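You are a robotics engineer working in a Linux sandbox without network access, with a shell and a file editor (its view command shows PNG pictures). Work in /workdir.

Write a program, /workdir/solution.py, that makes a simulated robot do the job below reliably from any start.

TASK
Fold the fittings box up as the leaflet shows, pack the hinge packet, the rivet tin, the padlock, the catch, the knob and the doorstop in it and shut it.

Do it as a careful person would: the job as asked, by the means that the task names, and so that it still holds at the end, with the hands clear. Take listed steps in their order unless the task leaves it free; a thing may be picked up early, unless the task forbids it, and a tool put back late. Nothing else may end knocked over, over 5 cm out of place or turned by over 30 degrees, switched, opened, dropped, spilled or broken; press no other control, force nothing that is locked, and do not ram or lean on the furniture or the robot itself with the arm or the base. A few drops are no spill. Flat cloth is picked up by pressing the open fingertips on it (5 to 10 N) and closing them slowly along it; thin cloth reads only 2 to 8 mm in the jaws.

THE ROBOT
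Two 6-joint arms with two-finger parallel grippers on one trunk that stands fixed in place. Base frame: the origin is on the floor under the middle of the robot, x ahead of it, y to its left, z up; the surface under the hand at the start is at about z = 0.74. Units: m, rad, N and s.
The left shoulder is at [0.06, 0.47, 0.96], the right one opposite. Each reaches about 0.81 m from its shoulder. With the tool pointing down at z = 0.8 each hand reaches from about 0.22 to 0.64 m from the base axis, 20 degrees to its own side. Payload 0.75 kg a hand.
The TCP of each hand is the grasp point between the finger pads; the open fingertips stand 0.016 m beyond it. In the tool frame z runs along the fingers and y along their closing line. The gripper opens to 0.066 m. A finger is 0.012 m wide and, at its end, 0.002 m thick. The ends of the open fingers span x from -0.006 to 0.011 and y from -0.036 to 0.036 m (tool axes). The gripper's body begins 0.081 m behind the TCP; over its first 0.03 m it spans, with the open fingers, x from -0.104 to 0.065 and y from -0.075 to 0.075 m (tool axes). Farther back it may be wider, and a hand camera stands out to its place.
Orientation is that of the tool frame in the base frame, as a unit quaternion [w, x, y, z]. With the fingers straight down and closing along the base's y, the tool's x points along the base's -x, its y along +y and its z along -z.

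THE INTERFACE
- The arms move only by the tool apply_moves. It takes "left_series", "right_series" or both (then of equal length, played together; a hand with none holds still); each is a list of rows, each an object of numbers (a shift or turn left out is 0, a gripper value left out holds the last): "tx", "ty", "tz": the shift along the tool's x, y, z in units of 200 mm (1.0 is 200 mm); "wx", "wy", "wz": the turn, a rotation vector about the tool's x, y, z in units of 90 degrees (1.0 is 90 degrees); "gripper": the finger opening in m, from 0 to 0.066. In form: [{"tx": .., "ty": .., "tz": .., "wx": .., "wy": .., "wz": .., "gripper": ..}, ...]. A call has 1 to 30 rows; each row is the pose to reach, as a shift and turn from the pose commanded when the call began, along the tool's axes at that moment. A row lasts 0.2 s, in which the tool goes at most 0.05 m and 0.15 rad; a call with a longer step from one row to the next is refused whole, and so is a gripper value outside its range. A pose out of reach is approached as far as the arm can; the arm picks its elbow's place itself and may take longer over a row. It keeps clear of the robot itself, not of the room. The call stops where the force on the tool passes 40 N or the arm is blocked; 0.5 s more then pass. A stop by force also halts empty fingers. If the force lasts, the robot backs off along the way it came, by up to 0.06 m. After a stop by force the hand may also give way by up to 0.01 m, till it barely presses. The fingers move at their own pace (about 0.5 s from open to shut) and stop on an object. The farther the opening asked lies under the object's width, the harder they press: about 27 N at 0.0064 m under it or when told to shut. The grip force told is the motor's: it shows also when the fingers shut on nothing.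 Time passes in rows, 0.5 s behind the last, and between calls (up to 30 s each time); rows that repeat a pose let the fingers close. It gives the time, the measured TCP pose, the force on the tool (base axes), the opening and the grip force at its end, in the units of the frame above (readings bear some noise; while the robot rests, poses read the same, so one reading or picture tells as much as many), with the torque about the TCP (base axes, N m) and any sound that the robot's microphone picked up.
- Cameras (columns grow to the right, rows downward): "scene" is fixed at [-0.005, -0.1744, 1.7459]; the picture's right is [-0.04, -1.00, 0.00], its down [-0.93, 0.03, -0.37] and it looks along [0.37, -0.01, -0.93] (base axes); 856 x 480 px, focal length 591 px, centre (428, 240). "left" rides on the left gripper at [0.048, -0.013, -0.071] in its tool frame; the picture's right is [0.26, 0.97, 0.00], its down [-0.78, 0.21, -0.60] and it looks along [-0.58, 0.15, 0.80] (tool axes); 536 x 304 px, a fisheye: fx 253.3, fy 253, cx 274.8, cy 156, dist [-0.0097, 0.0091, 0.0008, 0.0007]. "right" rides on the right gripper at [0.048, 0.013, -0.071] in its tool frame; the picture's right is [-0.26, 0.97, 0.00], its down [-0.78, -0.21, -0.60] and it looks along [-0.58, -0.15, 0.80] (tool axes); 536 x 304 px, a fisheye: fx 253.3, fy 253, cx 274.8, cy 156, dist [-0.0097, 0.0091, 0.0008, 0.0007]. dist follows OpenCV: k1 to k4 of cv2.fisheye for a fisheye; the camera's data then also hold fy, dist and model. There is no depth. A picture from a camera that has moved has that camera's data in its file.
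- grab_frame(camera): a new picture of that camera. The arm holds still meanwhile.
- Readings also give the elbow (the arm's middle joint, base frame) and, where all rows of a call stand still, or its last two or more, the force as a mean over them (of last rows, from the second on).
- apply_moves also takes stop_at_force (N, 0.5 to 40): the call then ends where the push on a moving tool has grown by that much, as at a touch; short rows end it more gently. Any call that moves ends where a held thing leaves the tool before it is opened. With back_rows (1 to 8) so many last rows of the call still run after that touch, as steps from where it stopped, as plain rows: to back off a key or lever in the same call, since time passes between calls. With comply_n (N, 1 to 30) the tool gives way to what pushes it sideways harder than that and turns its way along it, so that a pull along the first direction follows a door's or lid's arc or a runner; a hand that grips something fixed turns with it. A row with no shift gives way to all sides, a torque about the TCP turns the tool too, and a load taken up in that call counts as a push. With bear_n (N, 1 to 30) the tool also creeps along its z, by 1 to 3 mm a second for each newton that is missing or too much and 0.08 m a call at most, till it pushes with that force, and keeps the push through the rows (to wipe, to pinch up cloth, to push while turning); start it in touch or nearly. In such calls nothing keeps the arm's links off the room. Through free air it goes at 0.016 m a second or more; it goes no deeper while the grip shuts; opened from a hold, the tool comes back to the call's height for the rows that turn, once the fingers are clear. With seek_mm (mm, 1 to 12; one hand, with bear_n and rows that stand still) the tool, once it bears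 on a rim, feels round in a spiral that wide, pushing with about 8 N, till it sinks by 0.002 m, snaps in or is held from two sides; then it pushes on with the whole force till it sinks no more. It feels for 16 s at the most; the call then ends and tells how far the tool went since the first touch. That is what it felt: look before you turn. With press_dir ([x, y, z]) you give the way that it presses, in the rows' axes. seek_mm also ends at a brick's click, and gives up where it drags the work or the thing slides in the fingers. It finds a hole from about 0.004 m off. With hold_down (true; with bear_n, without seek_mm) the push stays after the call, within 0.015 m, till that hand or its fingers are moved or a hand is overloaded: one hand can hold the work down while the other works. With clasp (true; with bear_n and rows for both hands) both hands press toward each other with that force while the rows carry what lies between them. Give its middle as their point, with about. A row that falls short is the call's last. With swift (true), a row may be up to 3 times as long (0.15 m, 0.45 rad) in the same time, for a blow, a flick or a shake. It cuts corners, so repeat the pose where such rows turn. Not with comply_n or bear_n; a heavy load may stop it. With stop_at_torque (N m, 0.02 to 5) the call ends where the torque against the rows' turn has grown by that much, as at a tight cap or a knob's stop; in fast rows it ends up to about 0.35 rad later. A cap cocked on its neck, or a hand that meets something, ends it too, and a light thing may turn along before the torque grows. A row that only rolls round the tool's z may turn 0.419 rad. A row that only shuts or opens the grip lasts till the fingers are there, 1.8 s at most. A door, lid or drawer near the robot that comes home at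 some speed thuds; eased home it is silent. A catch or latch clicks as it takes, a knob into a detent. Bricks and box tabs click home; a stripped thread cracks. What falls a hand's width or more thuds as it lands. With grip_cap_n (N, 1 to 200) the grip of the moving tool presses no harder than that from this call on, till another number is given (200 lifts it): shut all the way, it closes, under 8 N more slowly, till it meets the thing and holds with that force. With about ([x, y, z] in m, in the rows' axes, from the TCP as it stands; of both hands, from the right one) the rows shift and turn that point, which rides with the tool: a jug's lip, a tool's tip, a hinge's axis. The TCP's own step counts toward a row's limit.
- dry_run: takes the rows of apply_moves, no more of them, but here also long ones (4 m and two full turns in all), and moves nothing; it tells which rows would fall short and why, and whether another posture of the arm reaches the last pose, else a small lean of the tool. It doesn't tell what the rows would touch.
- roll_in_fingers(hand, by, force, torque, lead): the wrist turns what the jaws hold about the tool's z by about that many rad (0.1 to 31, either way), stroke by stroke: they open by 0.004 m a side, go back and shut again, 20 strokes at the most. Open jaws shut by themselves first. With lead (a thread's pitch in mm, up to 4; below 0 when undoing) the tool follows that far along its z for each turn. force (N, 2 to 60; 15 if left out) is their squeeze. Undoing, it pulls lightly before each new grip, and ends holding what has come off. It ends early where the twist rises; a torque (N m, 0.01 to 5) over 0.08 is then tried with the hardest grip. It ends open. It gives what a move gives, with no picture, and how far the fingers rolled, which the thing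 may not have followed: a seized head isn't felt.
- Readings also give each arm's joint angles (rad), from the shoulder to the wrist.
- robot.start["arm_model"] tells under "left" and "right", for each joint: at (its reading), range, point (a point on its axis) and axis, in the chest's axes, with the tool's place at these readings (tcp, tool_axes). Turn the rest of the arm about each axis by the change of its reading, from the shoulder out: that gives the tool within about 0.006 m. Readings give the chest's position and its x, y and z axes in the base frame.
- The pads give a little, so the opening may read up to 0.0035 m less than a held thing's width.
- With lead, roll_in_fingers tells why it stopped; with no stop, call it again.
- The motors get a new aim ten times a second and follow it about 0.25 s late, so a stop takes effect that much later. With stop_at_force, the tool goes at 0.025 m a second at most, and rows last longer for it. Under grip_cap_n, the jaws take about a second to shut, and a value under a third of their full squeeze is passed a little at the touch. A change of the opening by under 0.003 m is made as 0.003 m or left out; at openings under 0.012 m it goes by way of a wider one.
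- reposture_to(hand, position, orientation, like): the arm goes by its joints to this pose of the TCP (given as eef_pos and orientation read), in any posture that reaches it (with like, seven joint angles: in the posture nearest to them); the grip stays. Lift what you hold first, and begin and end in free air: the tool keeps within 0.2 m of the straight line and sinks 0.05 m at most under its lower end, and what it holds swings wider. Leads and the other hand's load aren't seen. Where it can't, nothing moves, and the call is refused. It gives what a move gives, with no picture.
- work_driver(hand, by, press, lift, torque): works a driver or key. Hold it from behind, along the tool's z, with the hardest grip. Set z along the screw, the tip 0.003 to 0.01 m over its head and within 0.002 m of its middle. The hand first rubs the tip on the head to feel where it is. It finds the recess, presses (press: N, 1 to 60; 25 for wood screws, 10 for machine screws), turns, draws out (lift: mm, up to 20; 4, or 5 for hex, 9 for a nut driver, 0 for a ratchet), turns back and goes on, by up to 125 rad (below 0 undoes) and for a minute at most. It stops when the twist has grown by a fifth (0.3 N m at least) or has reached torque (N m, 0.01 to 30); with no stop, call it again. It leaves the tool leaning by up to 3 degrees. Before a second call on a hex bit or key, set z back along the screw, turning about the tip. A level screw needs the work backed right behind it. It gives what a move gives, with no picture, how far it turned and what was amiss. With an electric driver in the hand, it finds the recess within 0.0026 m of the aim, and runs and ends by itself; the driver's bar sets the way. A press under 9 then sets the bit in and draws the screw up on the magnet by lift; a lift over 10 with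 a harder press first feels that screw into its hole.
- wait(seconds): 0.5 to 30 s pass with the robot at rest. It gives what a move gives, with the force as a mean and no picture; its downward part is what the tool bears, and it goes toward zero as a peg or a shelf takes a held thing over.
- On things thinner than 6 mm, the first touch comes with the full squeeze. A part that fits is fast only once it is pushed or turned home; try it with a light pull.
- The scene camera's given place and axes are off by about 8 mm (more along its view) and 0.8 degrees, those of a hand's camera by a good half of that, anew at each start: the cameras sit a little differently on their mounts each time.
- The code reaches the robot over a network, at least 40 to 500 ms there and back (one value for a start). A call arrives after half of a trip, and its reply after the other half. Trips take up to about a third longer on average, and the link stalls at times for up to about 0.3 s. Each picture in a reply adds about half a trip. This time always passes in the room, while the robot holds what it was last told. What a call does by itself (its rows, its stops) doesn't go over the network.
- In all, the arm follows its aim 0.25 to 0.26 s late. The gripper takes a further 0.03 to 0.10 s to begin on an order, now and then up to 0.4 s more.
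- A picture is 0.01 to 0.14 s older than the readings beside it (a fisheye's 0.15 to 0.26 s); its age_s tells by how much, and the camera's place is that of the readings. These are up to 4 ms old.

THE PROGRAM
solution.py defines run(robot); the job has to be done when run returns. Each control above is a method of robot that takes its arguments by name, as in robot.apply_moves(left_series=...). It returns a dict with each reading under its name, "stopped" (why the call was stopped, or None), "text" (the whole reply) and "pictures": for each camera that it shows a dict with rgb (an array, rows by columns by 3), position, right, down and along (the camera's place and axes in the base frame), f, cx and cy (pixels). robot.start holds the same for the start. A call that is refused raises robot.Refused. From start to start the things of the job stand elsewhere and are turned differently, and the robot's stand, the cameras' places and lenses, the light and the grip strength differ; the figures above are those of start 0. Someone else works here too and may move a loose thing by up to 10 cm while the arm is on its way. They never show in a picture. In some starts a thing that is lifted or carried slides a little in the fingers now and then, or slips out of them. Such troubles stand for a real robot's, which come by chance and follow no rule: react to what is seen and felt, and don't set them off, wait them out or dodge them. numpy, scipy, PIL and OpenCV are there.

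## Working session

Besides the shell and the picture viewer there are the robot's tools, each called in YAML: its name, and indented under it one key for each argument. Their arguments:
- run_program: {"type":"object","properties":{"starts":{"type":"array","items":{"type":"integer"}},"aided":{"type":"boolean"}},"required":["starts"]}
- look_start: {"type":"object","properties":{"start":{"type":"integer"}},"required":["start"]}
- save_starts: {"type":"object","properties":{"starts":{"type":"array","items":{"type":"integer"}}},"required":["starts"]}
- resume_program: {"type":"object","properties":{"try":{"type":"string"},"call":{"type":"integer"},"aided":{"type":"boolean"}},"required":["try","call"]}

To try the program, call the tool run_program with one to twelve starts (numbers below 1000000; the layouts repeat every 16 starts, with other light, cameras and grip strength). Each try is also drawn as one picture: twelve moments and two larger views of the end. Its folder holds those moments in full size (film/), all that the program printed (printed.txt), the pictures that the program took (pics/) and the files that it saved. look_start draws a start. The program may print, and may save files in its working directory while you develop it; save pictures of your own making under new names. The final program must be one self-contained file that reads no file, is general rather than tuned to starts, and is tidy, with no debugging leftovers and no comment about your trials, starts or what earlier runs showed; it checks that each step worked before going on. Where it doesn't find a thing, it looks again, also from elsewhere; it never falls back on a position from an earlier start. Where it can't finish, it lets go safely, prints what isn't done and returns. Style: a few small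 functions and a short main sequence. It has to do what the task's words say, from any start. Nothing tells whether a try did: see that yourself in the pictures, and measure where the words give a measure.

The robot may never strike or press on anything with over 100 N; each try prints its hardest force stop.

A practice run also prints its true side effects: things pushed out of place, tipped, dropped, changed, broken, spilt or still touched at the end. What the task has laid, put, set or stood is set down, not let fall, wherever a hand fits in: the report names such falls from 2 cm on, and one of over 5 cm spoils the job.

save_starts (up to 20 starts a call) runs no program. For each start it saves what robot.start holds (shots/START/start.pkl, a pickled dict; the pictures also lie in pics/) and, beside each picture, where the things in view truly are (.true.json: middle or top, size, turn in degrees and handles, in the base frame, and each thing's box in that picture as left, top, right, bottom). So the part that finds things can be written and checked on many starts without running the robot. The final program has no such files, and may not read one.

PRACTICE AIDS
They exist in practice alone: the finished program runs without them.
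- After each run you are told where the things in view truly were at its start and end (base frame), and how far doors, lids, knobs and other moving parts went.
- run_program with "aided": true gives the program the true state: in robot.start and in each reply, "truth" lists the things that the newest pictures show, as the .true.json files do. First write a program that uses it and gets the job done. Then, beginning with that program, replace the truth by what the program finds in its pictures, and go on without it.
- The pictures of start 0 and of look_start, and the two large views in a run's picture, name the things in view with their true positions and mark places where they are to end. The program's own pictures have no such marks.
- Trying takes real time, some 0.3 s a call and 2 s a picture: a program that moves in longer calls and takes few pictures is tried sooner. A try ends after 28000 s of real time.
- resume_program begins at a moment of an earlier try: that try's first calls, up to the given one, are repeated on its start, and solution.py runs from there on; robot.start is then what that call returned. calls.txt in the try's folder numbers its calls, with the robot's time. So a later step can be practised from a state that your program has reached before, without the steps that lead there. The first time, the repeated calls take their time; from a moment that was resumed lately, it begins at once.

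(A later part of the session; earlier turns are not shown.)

View /workdir/tmp/a.png

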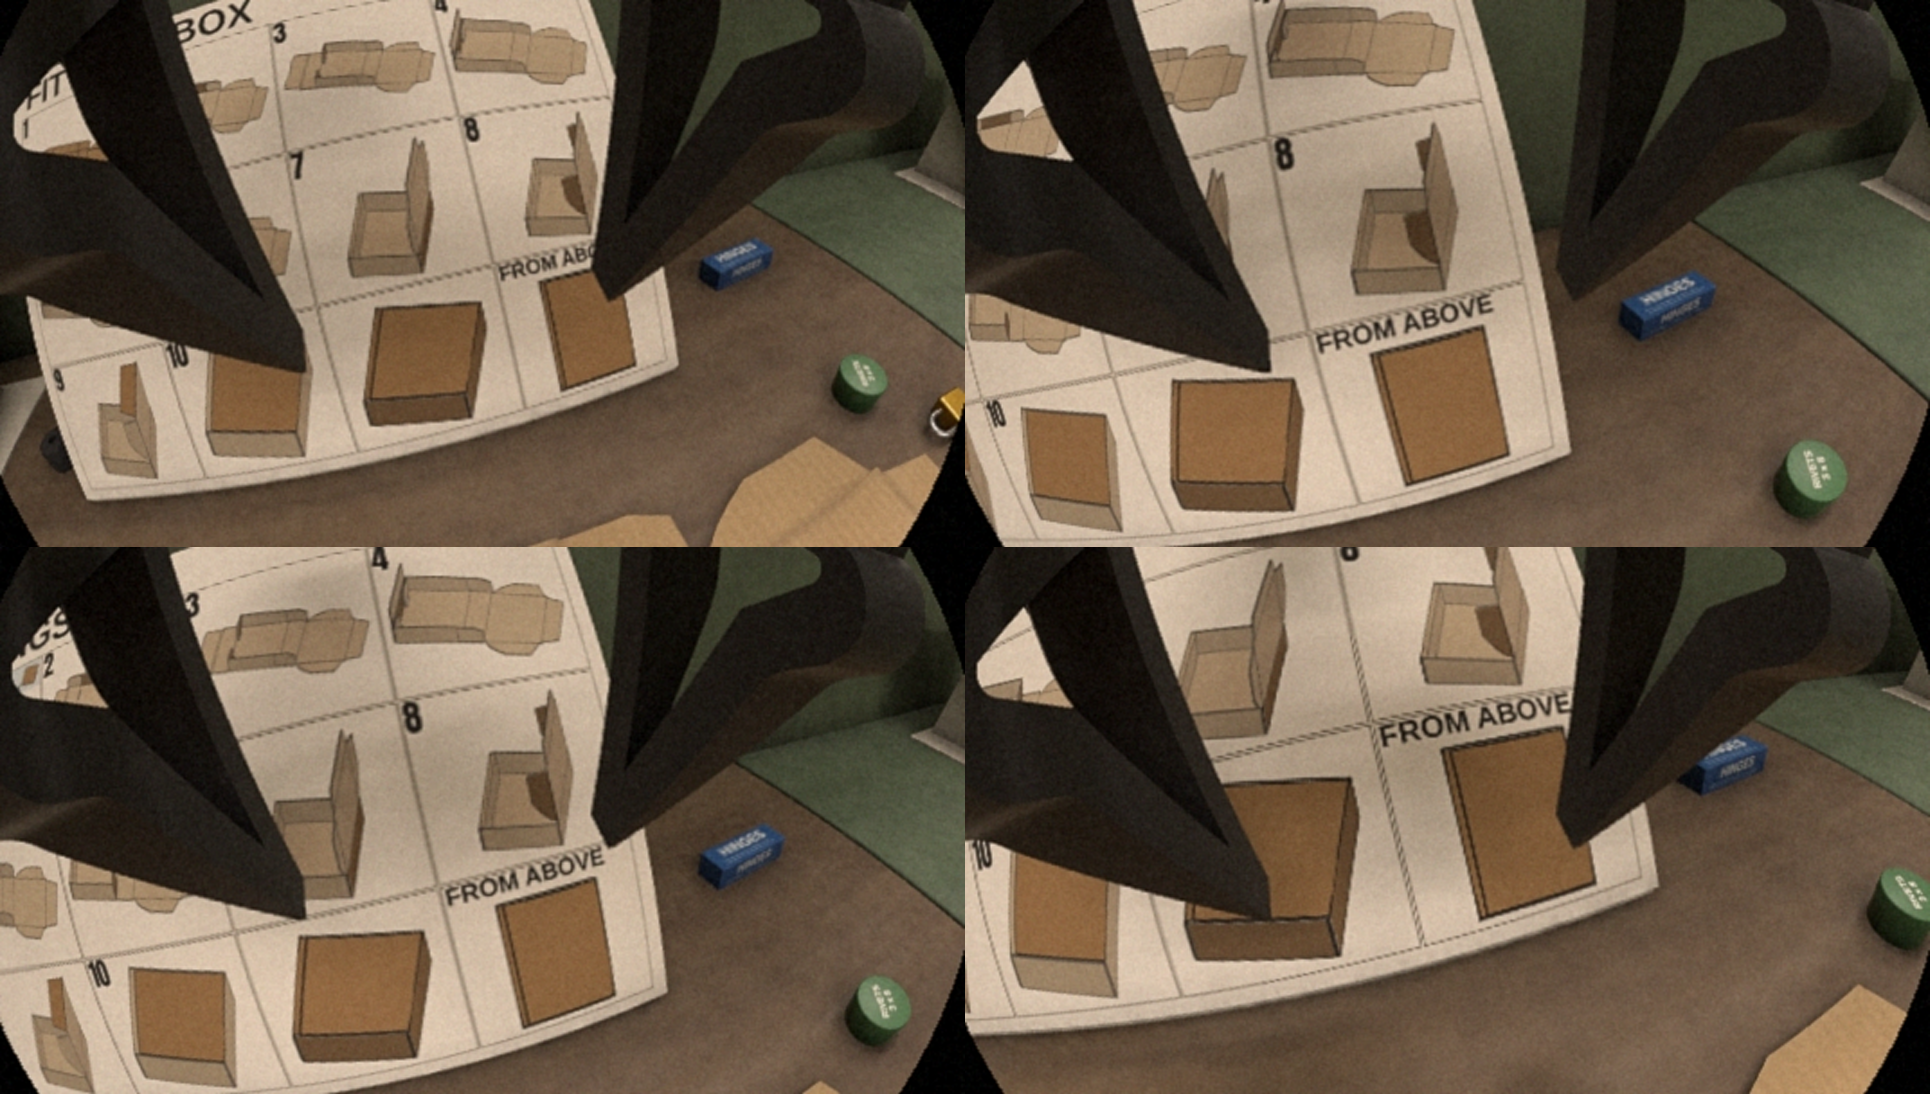

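View /workdir/tmp/b.png

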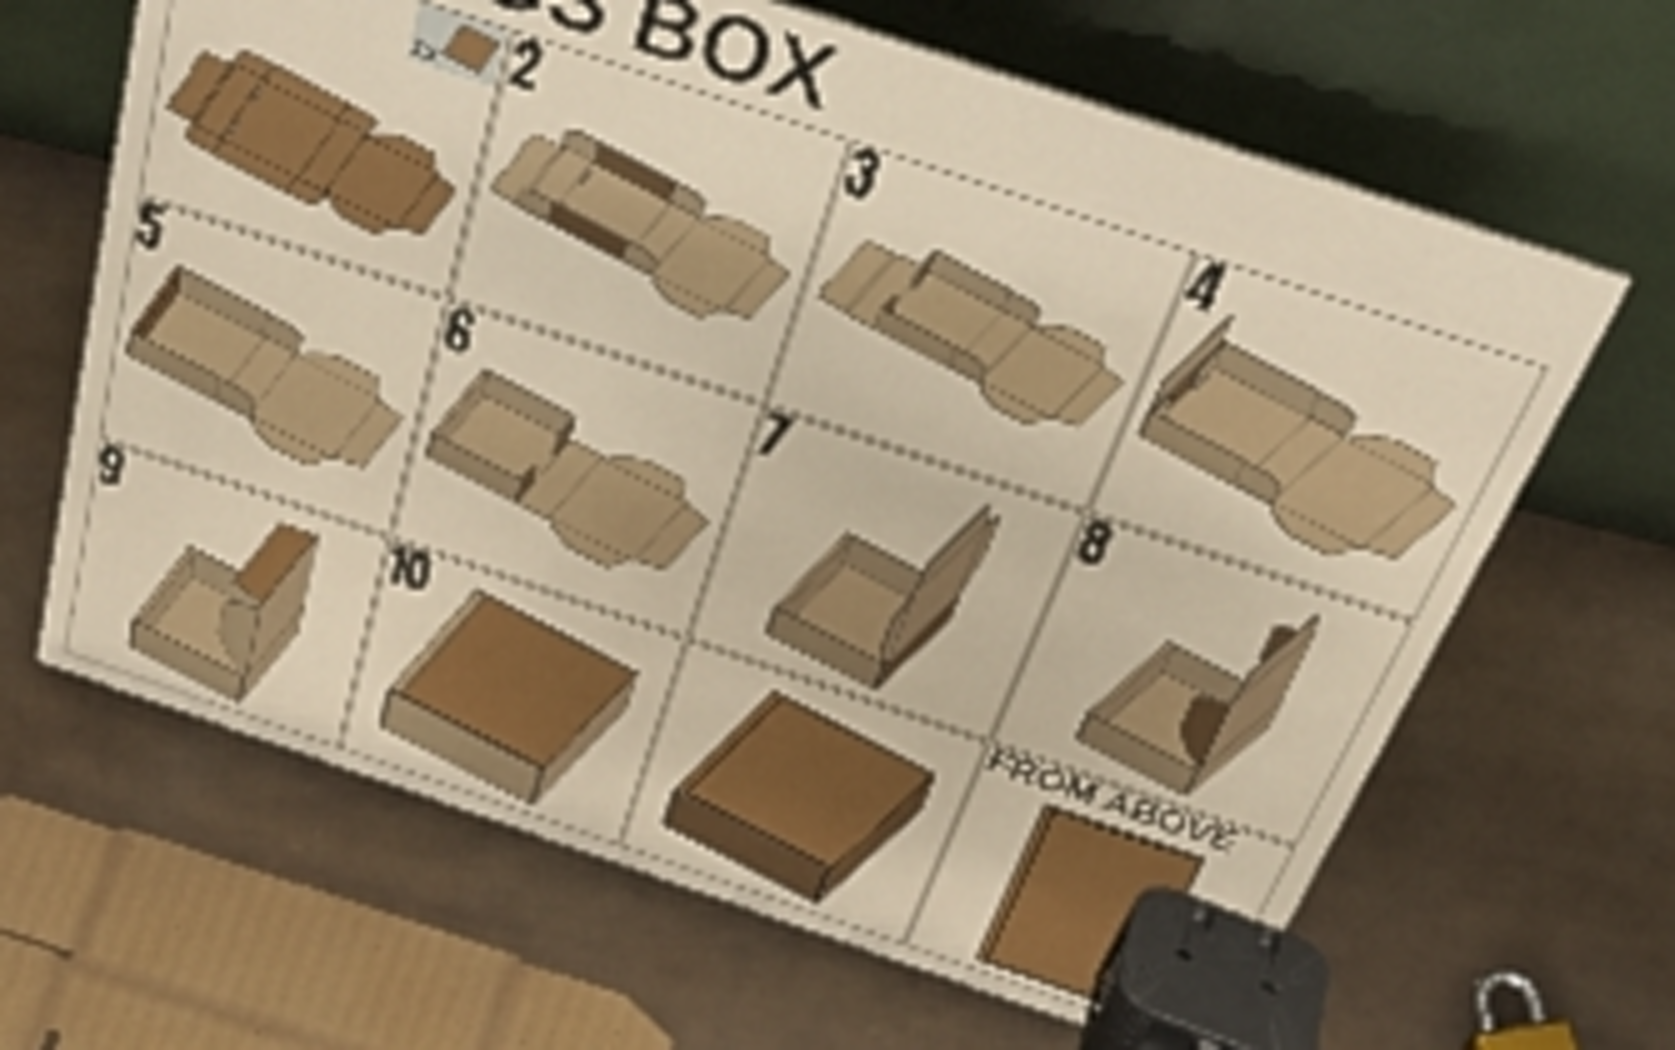

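```bash
cd /workdir; cat > tmp/geo.py <<'EOF'
import json,glob,numpy as np,collections
D=collections.defaultdict(list)
for i in range(16):
    th={}
    for c in('scene','left','right'):
        for t in json.load(open(f'shots/{i}/pics/000_{c}.true.json'))['things']: th[t['name']]=t
    b=th['fittings box']; 
    # refine yaw from the pivots
    a=np.radians(b['yaw']-180); c=np.array(b['centre'])
    R=np.array([[np.cos(a),-np.sin(a),0],[np.sin(a),np.cos(a),0],[0,0,1]])
    for n,t in th.items():
        if 'moves' in t:
            D[n].append(np.r_[R.T@(t['centre']-c),R.T@(t['pivot']-c),R.T@t['axis'],R.T@(t['handles'][0]-c) if 'handles' in t else [0,0,0]])
for n,v in sorted(D.items()):
    m=np.mean(v,0); print(f'{n:32s}',len(v),'c',np.round(m[:2]*1000,1),'piv',np.round(m[3:6]*1000,1),'ax',np.round(m[6:9],2),'h',np.round(m[9:11]*1000,1))
EOF
python3 tmp/geo.py
cat > tmp/rect.py <<'EOF'
import json,cv2,numpy as np,sys
def rect(fn,c,yaw,z=0.743,res=0.0004,ext=(-0.2,0.2,-0.34,0.24)):
    im=cv2.imread(fn); cam=json.load(open(fn.replace('.png','.json')))
    a=np.radians(yaw-180)
    us=np.arange(ext[1],ext[0],-res); vs=np.arange(ext[3],ext[2],-res)
    U,V=np.meshgrid(us,vs,indexing='ij')
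    P=np.stack([c[0]+U*np.cos(a)-V*np.sin(a),c[1]+U*np.sin(a)+V*np.cos(a),U*0+z],-1)-cam['position']
    x,y,w=P@cam['right'],P@cam['down'],P@cam['along']
    return cv2.remap(im,(cam['cx']+cam['f']*x/w).astype('f'),(cam['cy']+cam['f']*y/w).astype('f'),cv2.INTER_CUBIC)
t=json.load(open('shots/12/pics/000_scene.true.json'))['things'][0]
o=rect('shots/12/pics/000_scene.png',t['centre'],t['yaw'])
for k in range(-34,25,2):
    x=int((0.24-k/100)/0.0004); cv2.line(o,(x,0),(x,12),(255,255,255)); cv2.putText(o,str(k),(x-10,28),0,0.45,(255,255,255))
for k in range(-20,21,2):
    y=int((0.2-k/100)/0.0004); cv2.line(o,(0,y),(12,y),(255,255,255)); cv2.putText(o,str(k),(14,y+4),0,0.45,(255,255,255))
cv2.imwrite('tmp/a.png',o)
EOF
python3 tmp/rect.py; tail -n 12 runs/002_start15/printed.txt | cut -c1-900
```

```text
fittings box back wall           7 c [ -0.  -99.9] piv [  0.1 -74.1   0. ] ax [-1. -0.  0.] h [0. 0.]
fittings box front wall          12 c [ -0.3 100. ] piv [-0.2 74.1  0. ] ax [1. 0. 0.] h [0. 0.]
fittings box inner wall          10 c [ -0.4 157.1] piv [ -0.3 131.9   0. ] ax [1. 0. 0.] h [ -0.5 174.4]
fittings box left back ear       3 c [122.5 -99. ] piv [123.5 -70.9   0. ] ax [-1.  0.  0.] h [ 112.4 -121.3]
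fittings box left front ear      4 c [122.  100.2] piv [122.4  70.7   0. ] ax [1. 0. 0.] h [111.9 123. ]
fittings box left lid wing       7 c [ 111.8 -197. ] piv [  92.4 -194.3    0. ] ax [ 0. -1.  0.] h [ 127.4 -209.2]
fittings box left side           2 c [122.1  -0. ] piv [96.2  0.4  0. ] ax [-0. -1.  0.] h [0. 0.]
fittings box lid                 12 c [   0.4 -194.3] piv [   0.2 -124.9    0. ] ax [-1. -0.  0.] h [0. 0.]
fittings box lid flap            6 c [   0.4 -284.3] piv [   0.5 -263.3    0. ] ax [-1. -0.  0.] h [   0.6 -298.2]
fittings box right back ear      9 c [-122.2  -99.3] piv [-122.8  -70.6    0. ] ax [-1. -0.  0.] h [-117.8 -121.2]
fittings box right front ear     13 c [-122.4   99.8] piv [-123.    70.6    0. ] ax [1. 0. 0.] h [-118.2  122.5]
fittings box right lid wing      9 c [-111.6 -197.5] piv [ -92.1 -194.5    0. ] ax [-0.  1.  0.] h [-127.2 -209.5]
fittings box right side          14 c [-122.2   -0.2] piv [-96.5  -0.1   0. ] ax [-0.  1.  0.] h [0. 0.]
fittings box wall top            12 c [ -0.5 128.8] piv [ -0.4 125.2   0. ] ax [1. 0. 0.] h [0. 0.]
right_orientation: [-0.004, 0.0, 1.0, -0.004]
right_wrist_force: [7.1, -1.2, -2.1]
right_moment: [-0.14, -0.23, 0.0]
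right_grip_width: 0.066
right_finger_force: 0.2
right_joint angles: [-0.157, -0.187, 0.0, 1.991, -0.01, 1.346, -0.157]
right_elbow: [0.063, -0.47, 1.266]
right joints allow a turn about the tool's z of: [3.142, -2.793]
chest position: [-0.0001, 0.0, 0.96]
chest axes: [[1.0, 0.0, 0.0], [0.0, 1.0, 0.0], [0.0, 0.0, 1.0]]
right err [  -0.9 -117.9   -3.3] [-0.46  0.46  0.  ]
{'stopped': None, 'text': 'right hand would fall short: row 1 (row 1: the arm is stretched; short by 0.137 m and 0.0 rad; no clear posture reaches the last pose from here)', 'right hand would fall short': 'row 1 (row 1: the arm is stretched; short by 0.137 m and 0.0 rad; no clear posture reaches the last pose from here)', 'truth': [{'name': 'fittings box', 'centre': [0.391, 0.016, 0.741], 'size': [0.193, 0.148, 0.003], 'yaw': 178.0, 'tilt': 0, 'foot_top_z': [0.74, 0.743]}, {'name': 'hinge packet', 'centre': [0.687, -0.311, 0.75], 'size': [0.079, 0.025, 0.02], 'yaw': -86.0, 'tilt': 0, 'foot_top_z': [0.74, 0.76]}, {'name': 'fittings box inside', 'top': [0.391, 0.014, 0.743], 'size': [0.166, 0.111], 'yaw': 178.0}, {'name': 'rivet tin', 'centre': [0.525, -0.289, 0.75], 'size': [0.039, 0.039, 0.02], 'yaw': -31.0, 'tilt': 0, 'foot_top_z': [0.74, 0.76]}, {'name': 'padlock', 'centre': [0.457, -0
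```

View /workdir/tmp/a.png

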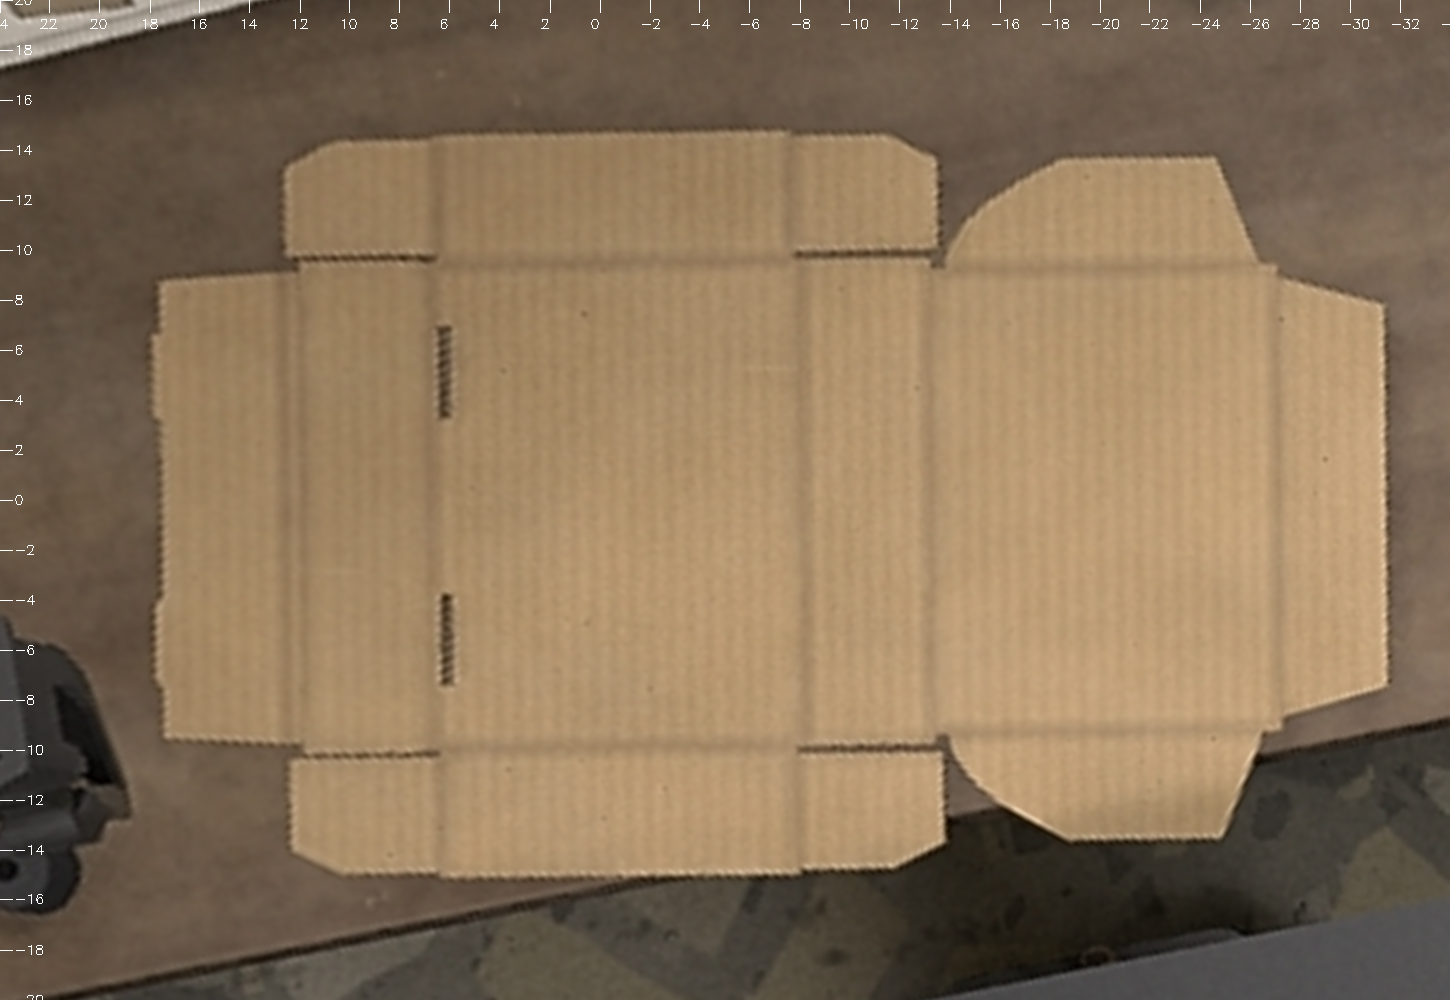

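```bash
cd /workdir; mkdir -p dev; cat > dev/kin.py <<'EOF'
import numpy as np, json, time
from scipy.spatial.transform import Rotation as Rot
import cv2
np.set_printoptions(suppress=True,linewidth=200)
def q2R(q): return Rot.from_quat([q[1],q[2],q[3],q[0]]).as_matrix()
def R2q(R):
    q=Rot.from_matrix(R).as_quat(); return [float(q[3]),float(q[0]),float(q[1]),float(q[2])]
def rv(v): return cv2.Rodrigues(np.asarray(v,float))[0]
def logR(R): return Rot.from_matrix(R).as_rotvec()
DOWN=np.diag([-1.,1,-1])
def Rx(a): return rv([np.radians(a),0,0])
def Ry(a): return rv([0,np.radians(a),0])
def Rz(a): return rv([0,0,np.radians(a)])
J=[0,1,3,4,5,6]
def tool(az,tilt,roll=0):
    """fingers lean by tilt toward azimuth az; roll about the fingers"""
    return Rz(az)@Ry(-tilt)@DOWN@Rz(roll)
class Kin:
    def __init__(s,m,chest):
        s.at=np.array(m['at'])[J]; s.pt=np.array(m['point'])[J]+chest; s.ax=np.array(m['axis'])[J]
        s.ax/=np.linalg.norm(s.ax,axis=1)[:,None]
        s.rng=np.array(m['range'])[J]; s.tcp=np.array(m['tcp'])+chest
        u,_,v=np.linalg.svd(np.array(m['tool_axes']).T); s.R0=u@v
    def fk(s,q,jac=False):
        R=np.eye(3); t=np.zeros(3); A=[];P=[]
        for i in range(6):
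            A.append(R@s.ax[i]); P.append(R@s.pt[i]+t)
            Ri=rv(s.ax[i]*(q[i]-s.at[i])); t=t+R@(s.pt[i]-Ri@s.pt[i]); R=R@Ri
        p=R@s.tcp+t; R=R@s.R0
        if not jac: return p,R
        A=np.array(A);P=np.array(P)
        return p,R,np.vstack([np.cross(A,p-P).T,A.T]),P
    def ik(s,p,R,q):
        q=np.array(q,float)
        for it in range(60):
            p1,R1,Jm,_=s.fk(q,True)
            e=np.r_[p-p1,logR(R@R1.T)]
            if np.linalg.norm(e)<1e-5: break
            dq=np.linalg.solve(Jm.T@Jm+1e-5*np.eye(6),Jm.T@e)
            q=np.clip(q+dq*min(1,0.3/np.abs(dq).max()),s.rng[:,0],s.rng[:,1])
        return q,np.linalg.norm(e)
EOF
cat > solution.py <<'EOF'
import sys; sys.path.insert(0,'/workdir/dev')
from kin import *
import pickle
class B:
    def __init__(s,robot):
        s.r=robot; s.last=robot.start; s.log=[]
        s.cmd={h:(np.array(s.last[h+'_eef_pos']),q2R(s.last[h+'_orientation'])) for h in('left','right')}
    def rec(s,tag):
        s.log.append((tag,dict(s.cmd),{k:v for k,v in s.last.items() if k not in('pictures','truth')}))
    def rep(s,h,p,R):
        s.last=s.r.reposture_to(hand=h,position=list(map(float,p)),orientation=R2q(R)); s.cmd[h]=(np.array(p),R); s.rec('rep')
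    def go(s,tg,grip=None,step=0.04,**kw):
        n=1
        for h,(p,R) in tg.items():
            p0,R0=s.cmd[h]
            n=max(n,int(np.ceil(np.linalg.norm(np.array(p)-p0)/step)),int(np.ceil(Rot.from_matrix(R0.T@R).magnitude()/0.13)))
        a={}
        for h,(p,R) in tg.items():
            p0,R0=s.cmd[h]; d=R0.T@(np.array(p)-p0); w=Rot.from_matrix(R0.T@R).as_rotvec()
            rows=[]
            for i in range(1,n+1):
                t=d*i/n/0.2; u=w*i/n/(np.pi/2)
                row=dict(tx=t[0],ty=t[1],tz=t[2],wx=u[0],wy=u[1],wz=u[2])
                if grip is not None: row['gripper']=grip
                rows.append({k:float(v) for k,v in row.items()})
            a[h+'_series']=rows; s.cmd[h]=(np.array(p),R)
        s.last=s.r.apply_moves(**a,**kw); s.rec('go')
        if s.last['stopped'] or 'reach' in s.last['text']: print(s.last['text'])
        return s.last
def run(robot):
    b=B(robot); rng=np.random.default_rng(0)
    b.rep('left',[0.38,0.2,0.95],tool(-40,25)); print(b.last['text'])
    b.rep('right',[0.38,-0.2,0.95],tool(40,25))
    for i in range(14):
        tg={}
        for h,sg in(('left',1),('right',-1)):
            tg[h]=(np.array([rng.uniform(0.3,0.5),sg*rng.uniform(0.09,0.2),rng.uniform(0.81,0.88)]),tool(-sg*rng.uniform(30,70),rng.uniform(20,45),rng.uniform(-40,40)))
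        b.go(tg)
        b.last=robot.wait(seconds=0.5); b.rec('wait')
        if i%2==0:
            for h in tg: robot.grab_frame(camera=h); b.rec('pic')
        for k in range(2):
            d=rng.normal(size=3)*0.004
            b.go({h:(b.cmd[h][0]+d,b.cmd[h][1]) for h in tg})
    # look at the left gripper from the right camera
    b.go({'left':([0.40,0.06,0.86],tool(-90,20)),'right':([0.40,-0.06,0.90],tool(90,40))},grip=0.066)
    for roll,g in((0,0.066),(45,0.066),(90,0.066),(90,0),(45,0),(0,0),(-90,0)):
        b.go({'left':([0.40,0.06,0.86],tool(-90,20,roll))},grip=g)
        b.last=robot.wait(seconds=0.7); b.rec('wait')
        robot.grab_frame(camera='right'); b.rec('pic')
    robot.grab_frame(camera='left')
    robot.grab_frame(camera='scene')
    pickle.dump((robot.start['arm_model'],b.log),open('log.pkl','wb'))
EOF
```

```text
(no output)
```

run_program:
  starts: [15]
  aided: true

```text
start 15: the program ran to its end; ended at 104 s after 96 calls; force stops 0; side effects: none; picture: runs/003_start15/film.png
truly, at the start (base frame, m): fittings box middle [0.391, 0.016, 0.741], turned 178.0 degrees; hinge packet middle [0.687, -0.311, 0.75], turned -86.0 degrees; fittings box inside top [0.391, 0.014, 0.743], turned 178.0 degrees; rivet tin middle [0.525, -0.289, 0.75], turned -31.0 degrees; padlock middle [0.457, -0.334, 0.748], turned 78.0 degrees; catch middle [0.437, 0.267, 0.748], turned 96.0 degrees; knob middle [0.385, 0.297, 0.752], turned -76.0 degrees; doorstop middle [0.666, 0.284, 0.751], turned -121.0 degrees; fittings box front wall middle [0.395, 0.115, 0.741], turned to -0.0 degrees (shut 90.0, open 0.0); fittings box wall top middle [0.396, 0.144, 0.741], turned to -0.0 degrees (shut 90.0, open 0.0); fittings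 box right front ear middle [0.273, 0.12, 0.741], turned to -0.0 degrees (shut 90.0, open 0.0); fittings box inner wall middle [0.397, 0.172, 0.741], turned to -0.0 degrees (shut 90.0, open 0.0); die spring middle [0.326, -0.882, 0.762], turned -90.0 degrees; fittings box right side middle [0.269, 0.02, 0.741], turned to 0.0 degrees (shut 90.0, open 0.0); die spring middle [0.406, -0.882, 0.762], turned -90.0 degrees; fittings box left front ear middle [0.517, 0.111, 0.741], turned to -0.0 degrees (shut 90.0, open 0.0)
truly, at the end (base frame, m): fittings box middle [0.391, 0.016, 0.741], turned 178.0 degrees; hinge packet middle [0.687, -0.311, 0.75], turned -86.0 degrees; fittings box inside top [0.391, 0.014, 0.743], turned 178.0 degrees; rivet tin middle [0.525, -0.289, 0.75], turned -31.0 degrees; padlock middle [0.457, -0.334, 0.748], turned 78.0 degrees; catch middle [0.437, 0.267, 0.748], turned 96.0 degrees; knob middle [0.385, 0.297, 0.752], turned -76.0 degrees; doorstop middle [0.666, 0.284, 0.751], turned -121.0 degrees; fittings box front wall middle [0.395, 0.115, 0.741], turned to -0.0 degrees (shut 90.0, open 0.0); fittings box wall top middle [0.396, 0.144, 0.741], turned to -0.0 degrees (shut 90.0, open 0.0); fittings box right side middle [0.269, 0.02, 0.741], turned to 0.0 degrees (shut 90.0, open 0.0); fittings box inner wall middle [0.397, 0.172, 0.741], turned to -0.0 degrees (shut 90.0, open 0.0); fittings box left side middle [0.513, 0.011, 0.741], turned to 0.0 degrees (shut 90.0, open 0.0); fittings box back wall middle [0.387, -0.084, 0.741], turned to -0.0 degrees (shut 90.0, open 0.0); fittings box right front ear middle [0.273, 0.12, 0.741], turned to -0.0 degrees (shut 90.0, open 0.0); fittings box left front ear middle [0.517, 0.111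, 0.741], turned to -0.0 degrees (shut 90.0, open 0.0)
truly, parts that move: fittings box front wall turns from 90 (shut) to 0 (open) degrees: -0 at the start, -0 to -0 on the way, -0 at the end; fittings box wall top turns from 90 (shut) to 0 (open) degrees: -0 at the start, -0 to -0 on the way, -0 at the end; fittings box right front ear turns from 90 (shut) to 0 (open) degrees: -0 at the start, -0 to -0 on the way, -0 at the end; fittings box inner wall turns from 90 (shut) to 0 (open) degrees: -0 at the start, -0 to -0 on the way, -0 at the end; fittings box right side turns from 90 (shut) to 0 (open) degrees: 0 at the start, 0 to 0 on the way, 0 at the end; fittings box left front ear turns from 90 (shut) to 0 (open) degrees: -0 at the start, -0 to -0 on the way, -0 at the end; fittings box lid turns from 90 (shut) to 0 (open) degrees: 0 at the start, 0 to 0 on the way, 0 at the end; fittings box lid flap turns from 90 (shut) to 0 (open) degrees: 0 at the start, 0 to 0 on the way, 0 at the end
time_s: 1.7
left_eef_pos: [0.3786, 0.1995, 0.9391]
left_orientation: [0.187, 0.334, 0.921, -0.069]
left_wrist_force: [9.0, -8.6, -1.0]
left_moment: [0.1, 0.21, 0.05]
left_grip_width: 0.066
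left_finger_force: 0.0
left_joint angles: [0.705, 0.04, 0.0, 1.995, -0.002, 0.705, 0.01]
left_elbow: [0.115, 0.4241, 1.2571]
right_eef_pos: [0.3215, -0.7193, 0.996]
right_orientation: [-0.011, 0.002, 1.0, 0.01]
right_wrist_force: [-1.8, 2.8, -2.4]
right_moment: [-0.14, -0.22, -0.03]
right_grip_width: 0.066
right_finger_force: 0.1
right_joint angles: [-0.761, 0.049, 0.0, 1.728, 0.0, 1.398, -0.757]
right_elbow: [0.1141, -0.521, 1.257]
chest position: [-0.0001, 0.0, 0.96]
chest axes: [[1.0, 0.0, 0.0], [0.0, 1.0, 0.0], [0.0, 0.0, 1.0]]
time_s: 37.2
left_eef_pos: [0.3734, 0.1867, 0.8233]
left_orientation: [0.325, 0.268, 0.892, -0.162]
left_wrist_force: [7.3, -5.9, -9.3]
left_moment: [-0.04, -0.09, -0.11]
left_grip_width: 0.066
left_finger_force: 0.2
left_joint angles: [0.726, 0.279, 0.0, 2.349, 3.056, 0.23, -2.908]
left_elbow: [0.1651, 0.377, 1.2321]
left hand out of reach, approached as far as the arm can: row 9 (row 9: joint 4 at its end (1 is at the shoulder); short by 0.005 m and 0.035 rad)
right_eef_pos: [0.4023, -0.166, 0.8656]
right_orientation: [0.307, -0.568, 0.763, 0.031]
right_wrist_force: [-5.7, -6.5, 3.2]
right_moment: [-0.03, 0.18, 0.01]
right_grip_width: 0.066
right_finger_force: 0.1
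right_joint angles: [0.721, 0.234, 0.0, 2.117, 0.077, 0.166, -0.632]
right_elbow: [0.1561, -0.3861, 1.2381]
left joints allow a turn about the tool's z of: [0.175, -5.934]
right joints allow a turn about the tool's z of: [3.665, -2.443]
chest position: [-0.0001, 0.0, 0.96]
chest axes: [[1.0, 0.0, 0.0], [0.0, 1.0, 0.0], [0.0, 0.0, 1.0]]
```

```bash
cd /workdir; ls runs/ runs/*/ | head -30
```

```text
runs/:
002_start15
003_start15

runs/002_start15/:
calls.txt
film
film.png
pics
printed.txt
solution.py

runs/003_start15/:
calls.txt
film
film.png
log.pkl
pics
printed.txt
solution.py
```

```bash
cd /workdir; cat > tmp/an1.py <<'EOF'
import sys; sys.path.insert(0,'/workdir/dev')
from kin import *
import pickle
am,log=pickle.load(open('runs/003_start15/log.pkl','rb'))
K={h:Kin(am[h],np.array([0,0,0.96])) for h in am}
h='right'; qp=None
for tag,cmd,r in log[1:]:
    if tag=='pic': continue
    q=np.array(r[h+'_joint angles'])[J]
    p,R=K[h].fk(q)
    qc,e=K[h].ik(*cmd[h],q)
    pm=np.array(r[h+'_eef_pos'])
    if qp is None: qp=qc
    print(f'{tag:4s}',np.round(q,2),'dq',np.round((qc-qp)*1000).astype(int),'err',np.round((q-qc)*1000).astype(int),'p',np.round(1000*(pm-cmd[h][0]),1),'fk',np.round(1000*np.linalg.norm(p-pm),1))
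    qp=qc
EOF
python3 tmp/an1.py | head -48; ls runs/003_start15/pics/*.png | tail -10; python3 -c "
import cv2,glob, numpy as np
f=sorted(glob.glob('runs/003_start15/pics/*right.png'))[-7:]+sorted(glob.glob('runs/003_start15/pics/*left.png'))[-1:]
ims=[cv2.rotate(cv2.imread(i),cv2.ROTATE_180) for i in f]+[np.zeros((304,536,3),np.uint8)]
ims=[(255*(i/255.)**0.6).astype(np.uint8) for i in ims]
cv2.imwrite('tmp/a.png',np.vstack([np.hstack(ims[i:i+3]) for i in (0,3,6)]))
"
```

```text
rep  [ 0.7   0.04  2.    0.    0.7  -0.  ] dq [0 0 0 0 0 0] err [-5 25  0  4  6 -7] p [ -0.3  -2.  -10.6] fk 0.5
go   [ 0.53  0.35  2.07  1.24  0.42 -2.44] dq [ -177   334    56  1247  -267 -2440] err [  4   1  17  -8 -10   2] p [-5.5 -2.8 -6.2] fk 0.4
wait [ 0.53  0.35  2.07  1.24  0.42 -2.44] dq [0 0 0 0 0 0] err [  4   3  16  -4 -10   1] p [-5.2 -2.3 -6.1] fk 0.8
go   [ 0.53  0.35  2.09  1.31  0.41 -2.5 ] dq [ 11  -6  37  68 -16 -66] err [-2  9 -2 -6 -1  1] p [ 0.3 -1.7 -4.1] fk 0.4
go   [ 0.53  0.35  2.11  1.34  0.41 -2.53] dq [ -1  -5  15  23  -2 -26] err [-1 14  0  1  1 -3] p [-1.3 -1.2 -6.3] fk 0.1
go   [ 0.61  0.35  1.92  0.82  0.48 -1.04] dq [  78    1 -210 -525   77 1492] err [-5 14 18  6 -3 -9] p [ -3.8  -5.7 -12.1] fk 0.2
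wait [ 0.61  0.35  1.92  0.82  0.48 -1.04] dq [0 0 0 0 0 0] err [-5 14 17  6 -3 -9] p [ -3.7  -5.4 -11.8] fk 0.4
go   [ 0.61  0.35  1.92  0.82  0.48 -1.05] dq [ 4 -9 17 10 -8 -8] err [-6 22  4  4  2 -7] p [ -1.2  -2.9 -11.5] fk 0.8
go   [ 0.61  0.35  1.92  0.82  0.48 -1.04] dq [ -1   3 -11 -11   6  11] err [ -4  19  14   7  -4 -11] p [ -3.3  -4.6 -13.4] fk 0.4
go   [ 0.68  0.45  1.81  0.39  0.52 -0.59] dq [  70  116 -104 -415   39  438] err [-1  6 13 -1 -6  5] p [-3.2 -3.5 -6.7] fk 0.3
wait [ 0.68  0.45  1.81  0.39  0.52 -0.59] dq [0 0 0 0 0 0] err [-1  6 12 -3 -6  5] p [-2.9 -3.3 -6.6] fk 0.4
go   [ 0.68  0.47  1.77  0.38  0.54 -0.58] dq [ -1  20 -42 -13  21  15] err [ 0  5 15 -2 -5  4] p [-4.1 -3.7 -7.1] fk 0.3
go   [ 0.69  0.47  1.77  0.38  0.54 -0.57] dq [  7 -15  16  -4  -3  10] err [-2 20 -1 -2 -3  4] p [ -0.6  -2.1 -10. ] fk 0.7
go   [ 0.82  0.46  1.93  0.17  0.31 -0.02] dq [ 128  -21  162 -207 -238  550] err [ 1 31 -2  3  5 -1] p [ -4.1  -2.7 -14.6] fk 0.5
wait [ 0.82  0.46  1.94  0.17  0.3  -0.02] dq [0 0 0 0 0 0] err [ 1 31  0  3  0 -1] p [ -4.1  -2.8 -14.4] fk 0.7
go   [ 0.82  0.46  1.92  0.18  0.32 -0.03] dq [ -3  13 -36  -8  23   7] err [  0  16  21  13 -11 -12] p [ -6.5  -5.8 -13.3] fk 0.6
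go   [0.83 0.45 1.92 0.16 0.32 0.  ] dq [ 17 -20  24 -22  -6  35] err [ -4  31   2  15  -3 -18] p [ -1.7  -4.3 -14.9] fk 0.4
go   [ 0.6   0.48  1.72  0.36  0.43 -0.16] dq [-234   45 -216  222  107 -183] err [ 2  7 14 -2  3  1] p [-5.2 -2.5 -8.1] fk 0.7
wait [ 0.6   0.48  1.72  0.36  0.43 -0.16] dq [0 0 0 0 0 0] err [ 2  7 12 -2  5  1] p [-5.2 -2.3 -8.1] fk 0.4
go   [ 0.6   0.48  1.73  0.38  0.42 -0.19] dq [ -6   0  21  24 -18 -31] err [ 4  8 -1 -4  6  5] p [-2.5  0.3 -5.1] fk 0.7
go   [ 0.6   0.48  1.72  0.36  0.43 -0.17] dq [  1  -1 -20 -18  19  21] err [ 3  9 15 -3 -3  6] p [ -5.1  -3.2 -10.6] fk 1.2
go   [ 0.68  0.08  2.31  0.72  0.34 -1.42] dq [   85  -415   607   349   -96 -1252] err [ 0 23 -2  0  2  2] p [-1.4 -0.8 -8.2] fk 0.1
wait [ 0.68  0.08  2.32  0.72  0.34 -1.42] dq [0 0 0 0 0 0] err [ 0 23  0  2  2  2] p [-2.3 -1.2 -8.5] fk 0.4
go   [ 0.69  0.08  2.32  0.72  0.33 -1.42] dq [  6  13 -14  -8  -2  13] err [ 0 10 14 10  1 -8] p [-5.2 -3.5 -7.7] fk 0.3
go   [ 0.7   0.08  2.32  0.72  0.31 -1.41] dq [ 19  11   9  24 -24 -11] err [-1  3  5 -9  6  8] p [-2.3 -2.4 -3.2] fk 0.3
go   [ 0.72  0.23  2.12  0.08  0.17 -0.63] dq [   28   254  -346 -1396  -133  1595] err [ -11  -96  152  740   -8 -805] p [-49.3 -19.6  -9.4] fk 0.7
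wait [ 0.72  0.23  2.12  0.08  0.17 -0.63] dq [0 0 0 0 0 0] err [ -11  -96  150  738   -8 -805] p [-48.8 -19.3  -9.1] fk 0.4
go   [ 0.72  0.24  2.09  0.04  0.18 -0.59] dq [  3   7 -26  52  17 -51] err [ -12  -96  154  647  -15 -710] p [-48.4 -19.4  -9.6] fk 0.5
go   [ 0.73  0.26  2.09  0.02  0.17 -0.58] dq [ -5  19  -7 -23 -12  20] err [  -4  -92  154  657  -13 -719] p [-50.4 -18.2 -10.7] fk 0.6
go   [ 0.61  0.37  2.09  1.3   0.24 -1.35] dq [ -108    92    26  1892   -50 -1367] err [  -9  -74  133   41  107 -128] p [-46.9 -13.8  -5. ] fk 1.3
wait [ 0.61  0.37  2.09  1.3   0.24 -1.35] dq [0 0 0 0 0 0] err [  -9  -74  133   41  107 -125] p [-47.1 -14.   -5.4] fk 0.8
go   [ 0.61  0.38  2.08  1.23  0.24 -1.26] dq [   5    4  -30 -187    7  192] err [ -14  -74  152  153  101 -229] p [-50.5 -19.5 -10.4] fk 0.4
go   [ 0.64  0.38  2.09  1.24  0.22 -1.26] dq [ 25 -14  20  -7 -18  25] err [ -10  -59  141  176  107 -251] p [-50.4 -17.7 -14.9] fk 0.4
go   [ 0.94  0.18  2.35  0.5   0.25 -0.32] dq [ 292 -148  242 -983   77 1178] err [  -2 -115  163  414   55 -486] p [-49.7 -35.4   1.1] fk 0.3
wait [ 0.94  0.17  2.35  0.48  0.25 -0.31] dq [0 0 0 0 0 0] err [  -2 -117  164  400   56 -479] p [-49.6 -35.9   1.2] fk 0.1
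go   [ 0.95  0.17  2.37  0.52  0.23 -0.34] dq [  5  14   7  -3 -21   7] err [  -1 -131  170  442   58 -517] p [-50.  -36.    5.9] fk 0.5
go   [ 0.95  0.18  2.37  0.57  0.22 -0.39] dq [ -4  15   0  18 -14 -21] err [   3 -135  171  473   59 -550] p [-51.  -34.7   7.9] fk 0.2
go   [ 0.56  0.48  1.79  0.6   0.68 -1.64] dq [ -394   228  -552   422   462 -1642] err [   3  -64  149   81   60 -154] p [-53.4 -15.4 -10.8] fk 0.3
wait [ 0.56  0.49  1.79  0.6   0.68 -1.64] dq [0 0 0 0 0 0] err [   3  -60  144   78   61 -154] p [-52.7 -15.  -11.2] fk 0.3
go   [ 0.56  0.49  1.78  0.59  0.68 -1.64] dq [  7   3 -11  -9   5  15] err [   1  -60  150   82   56 -166] p [-52.2 -16.8 -12. ] fk 0.5
go   [ 0.56  0.5   1.78  0.6   0.68 -1.64] dq [ -4  16  -6   9  -7 -14] err [   5  -61  152   75   63 -157] p [-54.7 -16.3 -12.3] fk 0.5
go   [ 0.64  0.16  2.22  0.44  0.49 -0.73] dq [ 115 -335  477 -241 -219 1028] err [ -34  -69  114  163   91 -271] p [-42.5 -25.8  -6.7] fk 0.4
wait [ 0.64  0.16  2.22  0.44  0.48 -0.72] dq [0 0 0 0 0 0] err [ -30  -71  118  156   86 -264] p [-43.  -26.   -6.7] fk 0.2
go   [ 0.62  0.16  2.25  0.46  0.47 -0.76] dq [-15  -3  29  33 -22 -46] err [ -30  -71  115  151   92 -260] p [-43.6 -24.8  -6.1] fk 0.3
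go   [ 0.62  0.16  2.25  0.47  0.47 -0.78] dq [ -8  11 -12   7   3 -14] err [ -31  -82  128  152   89 -262] p [-46.3 -26.5  -4.7] fk 0.2
go   [0.75 0.16 2.14 0.02 0.36 0.39] dq [ 119   23 -134 -623  -32 1307] err [ -16 -102  151  325   12 -400] p [-47.  -24.1  -7.1] fk 0.3
wait [0.75 0.16 2.14 0.02 0.36 0.39] dq [0 0 0 0 0 0] err [ -16 -102  149  321   12 -400] p [-46.5 -24.   -6.9] fk 0.3
go   [0.75 0.17 2.14 0.01 0.35 0.4 ] dq [  5   9   9 -22 -15  27] err [ -17 -102  141  338   14 -418] p [-43.9 -22.8  -3.7] fk 0.5
runs/003_start15/pics/078_right.png
runs/003_start15/pics/090_right.png
runs/003_start15/pics/094_right.png
runs/003_start15/pics/097_right.png
runs/003_start15/pics/101_right.png
runs/003_start15/pics/105_right.png
runs/003_start15/pics/108_right.png
runs/003_start15/pics/112_right.png
runs/003_start15/pics/113_left.png
runs/003_start15/pics/114_scene.pngException ignored on flushing sys.stdout:
BrokenPipeError: [Errno 32] Broken pipe
```

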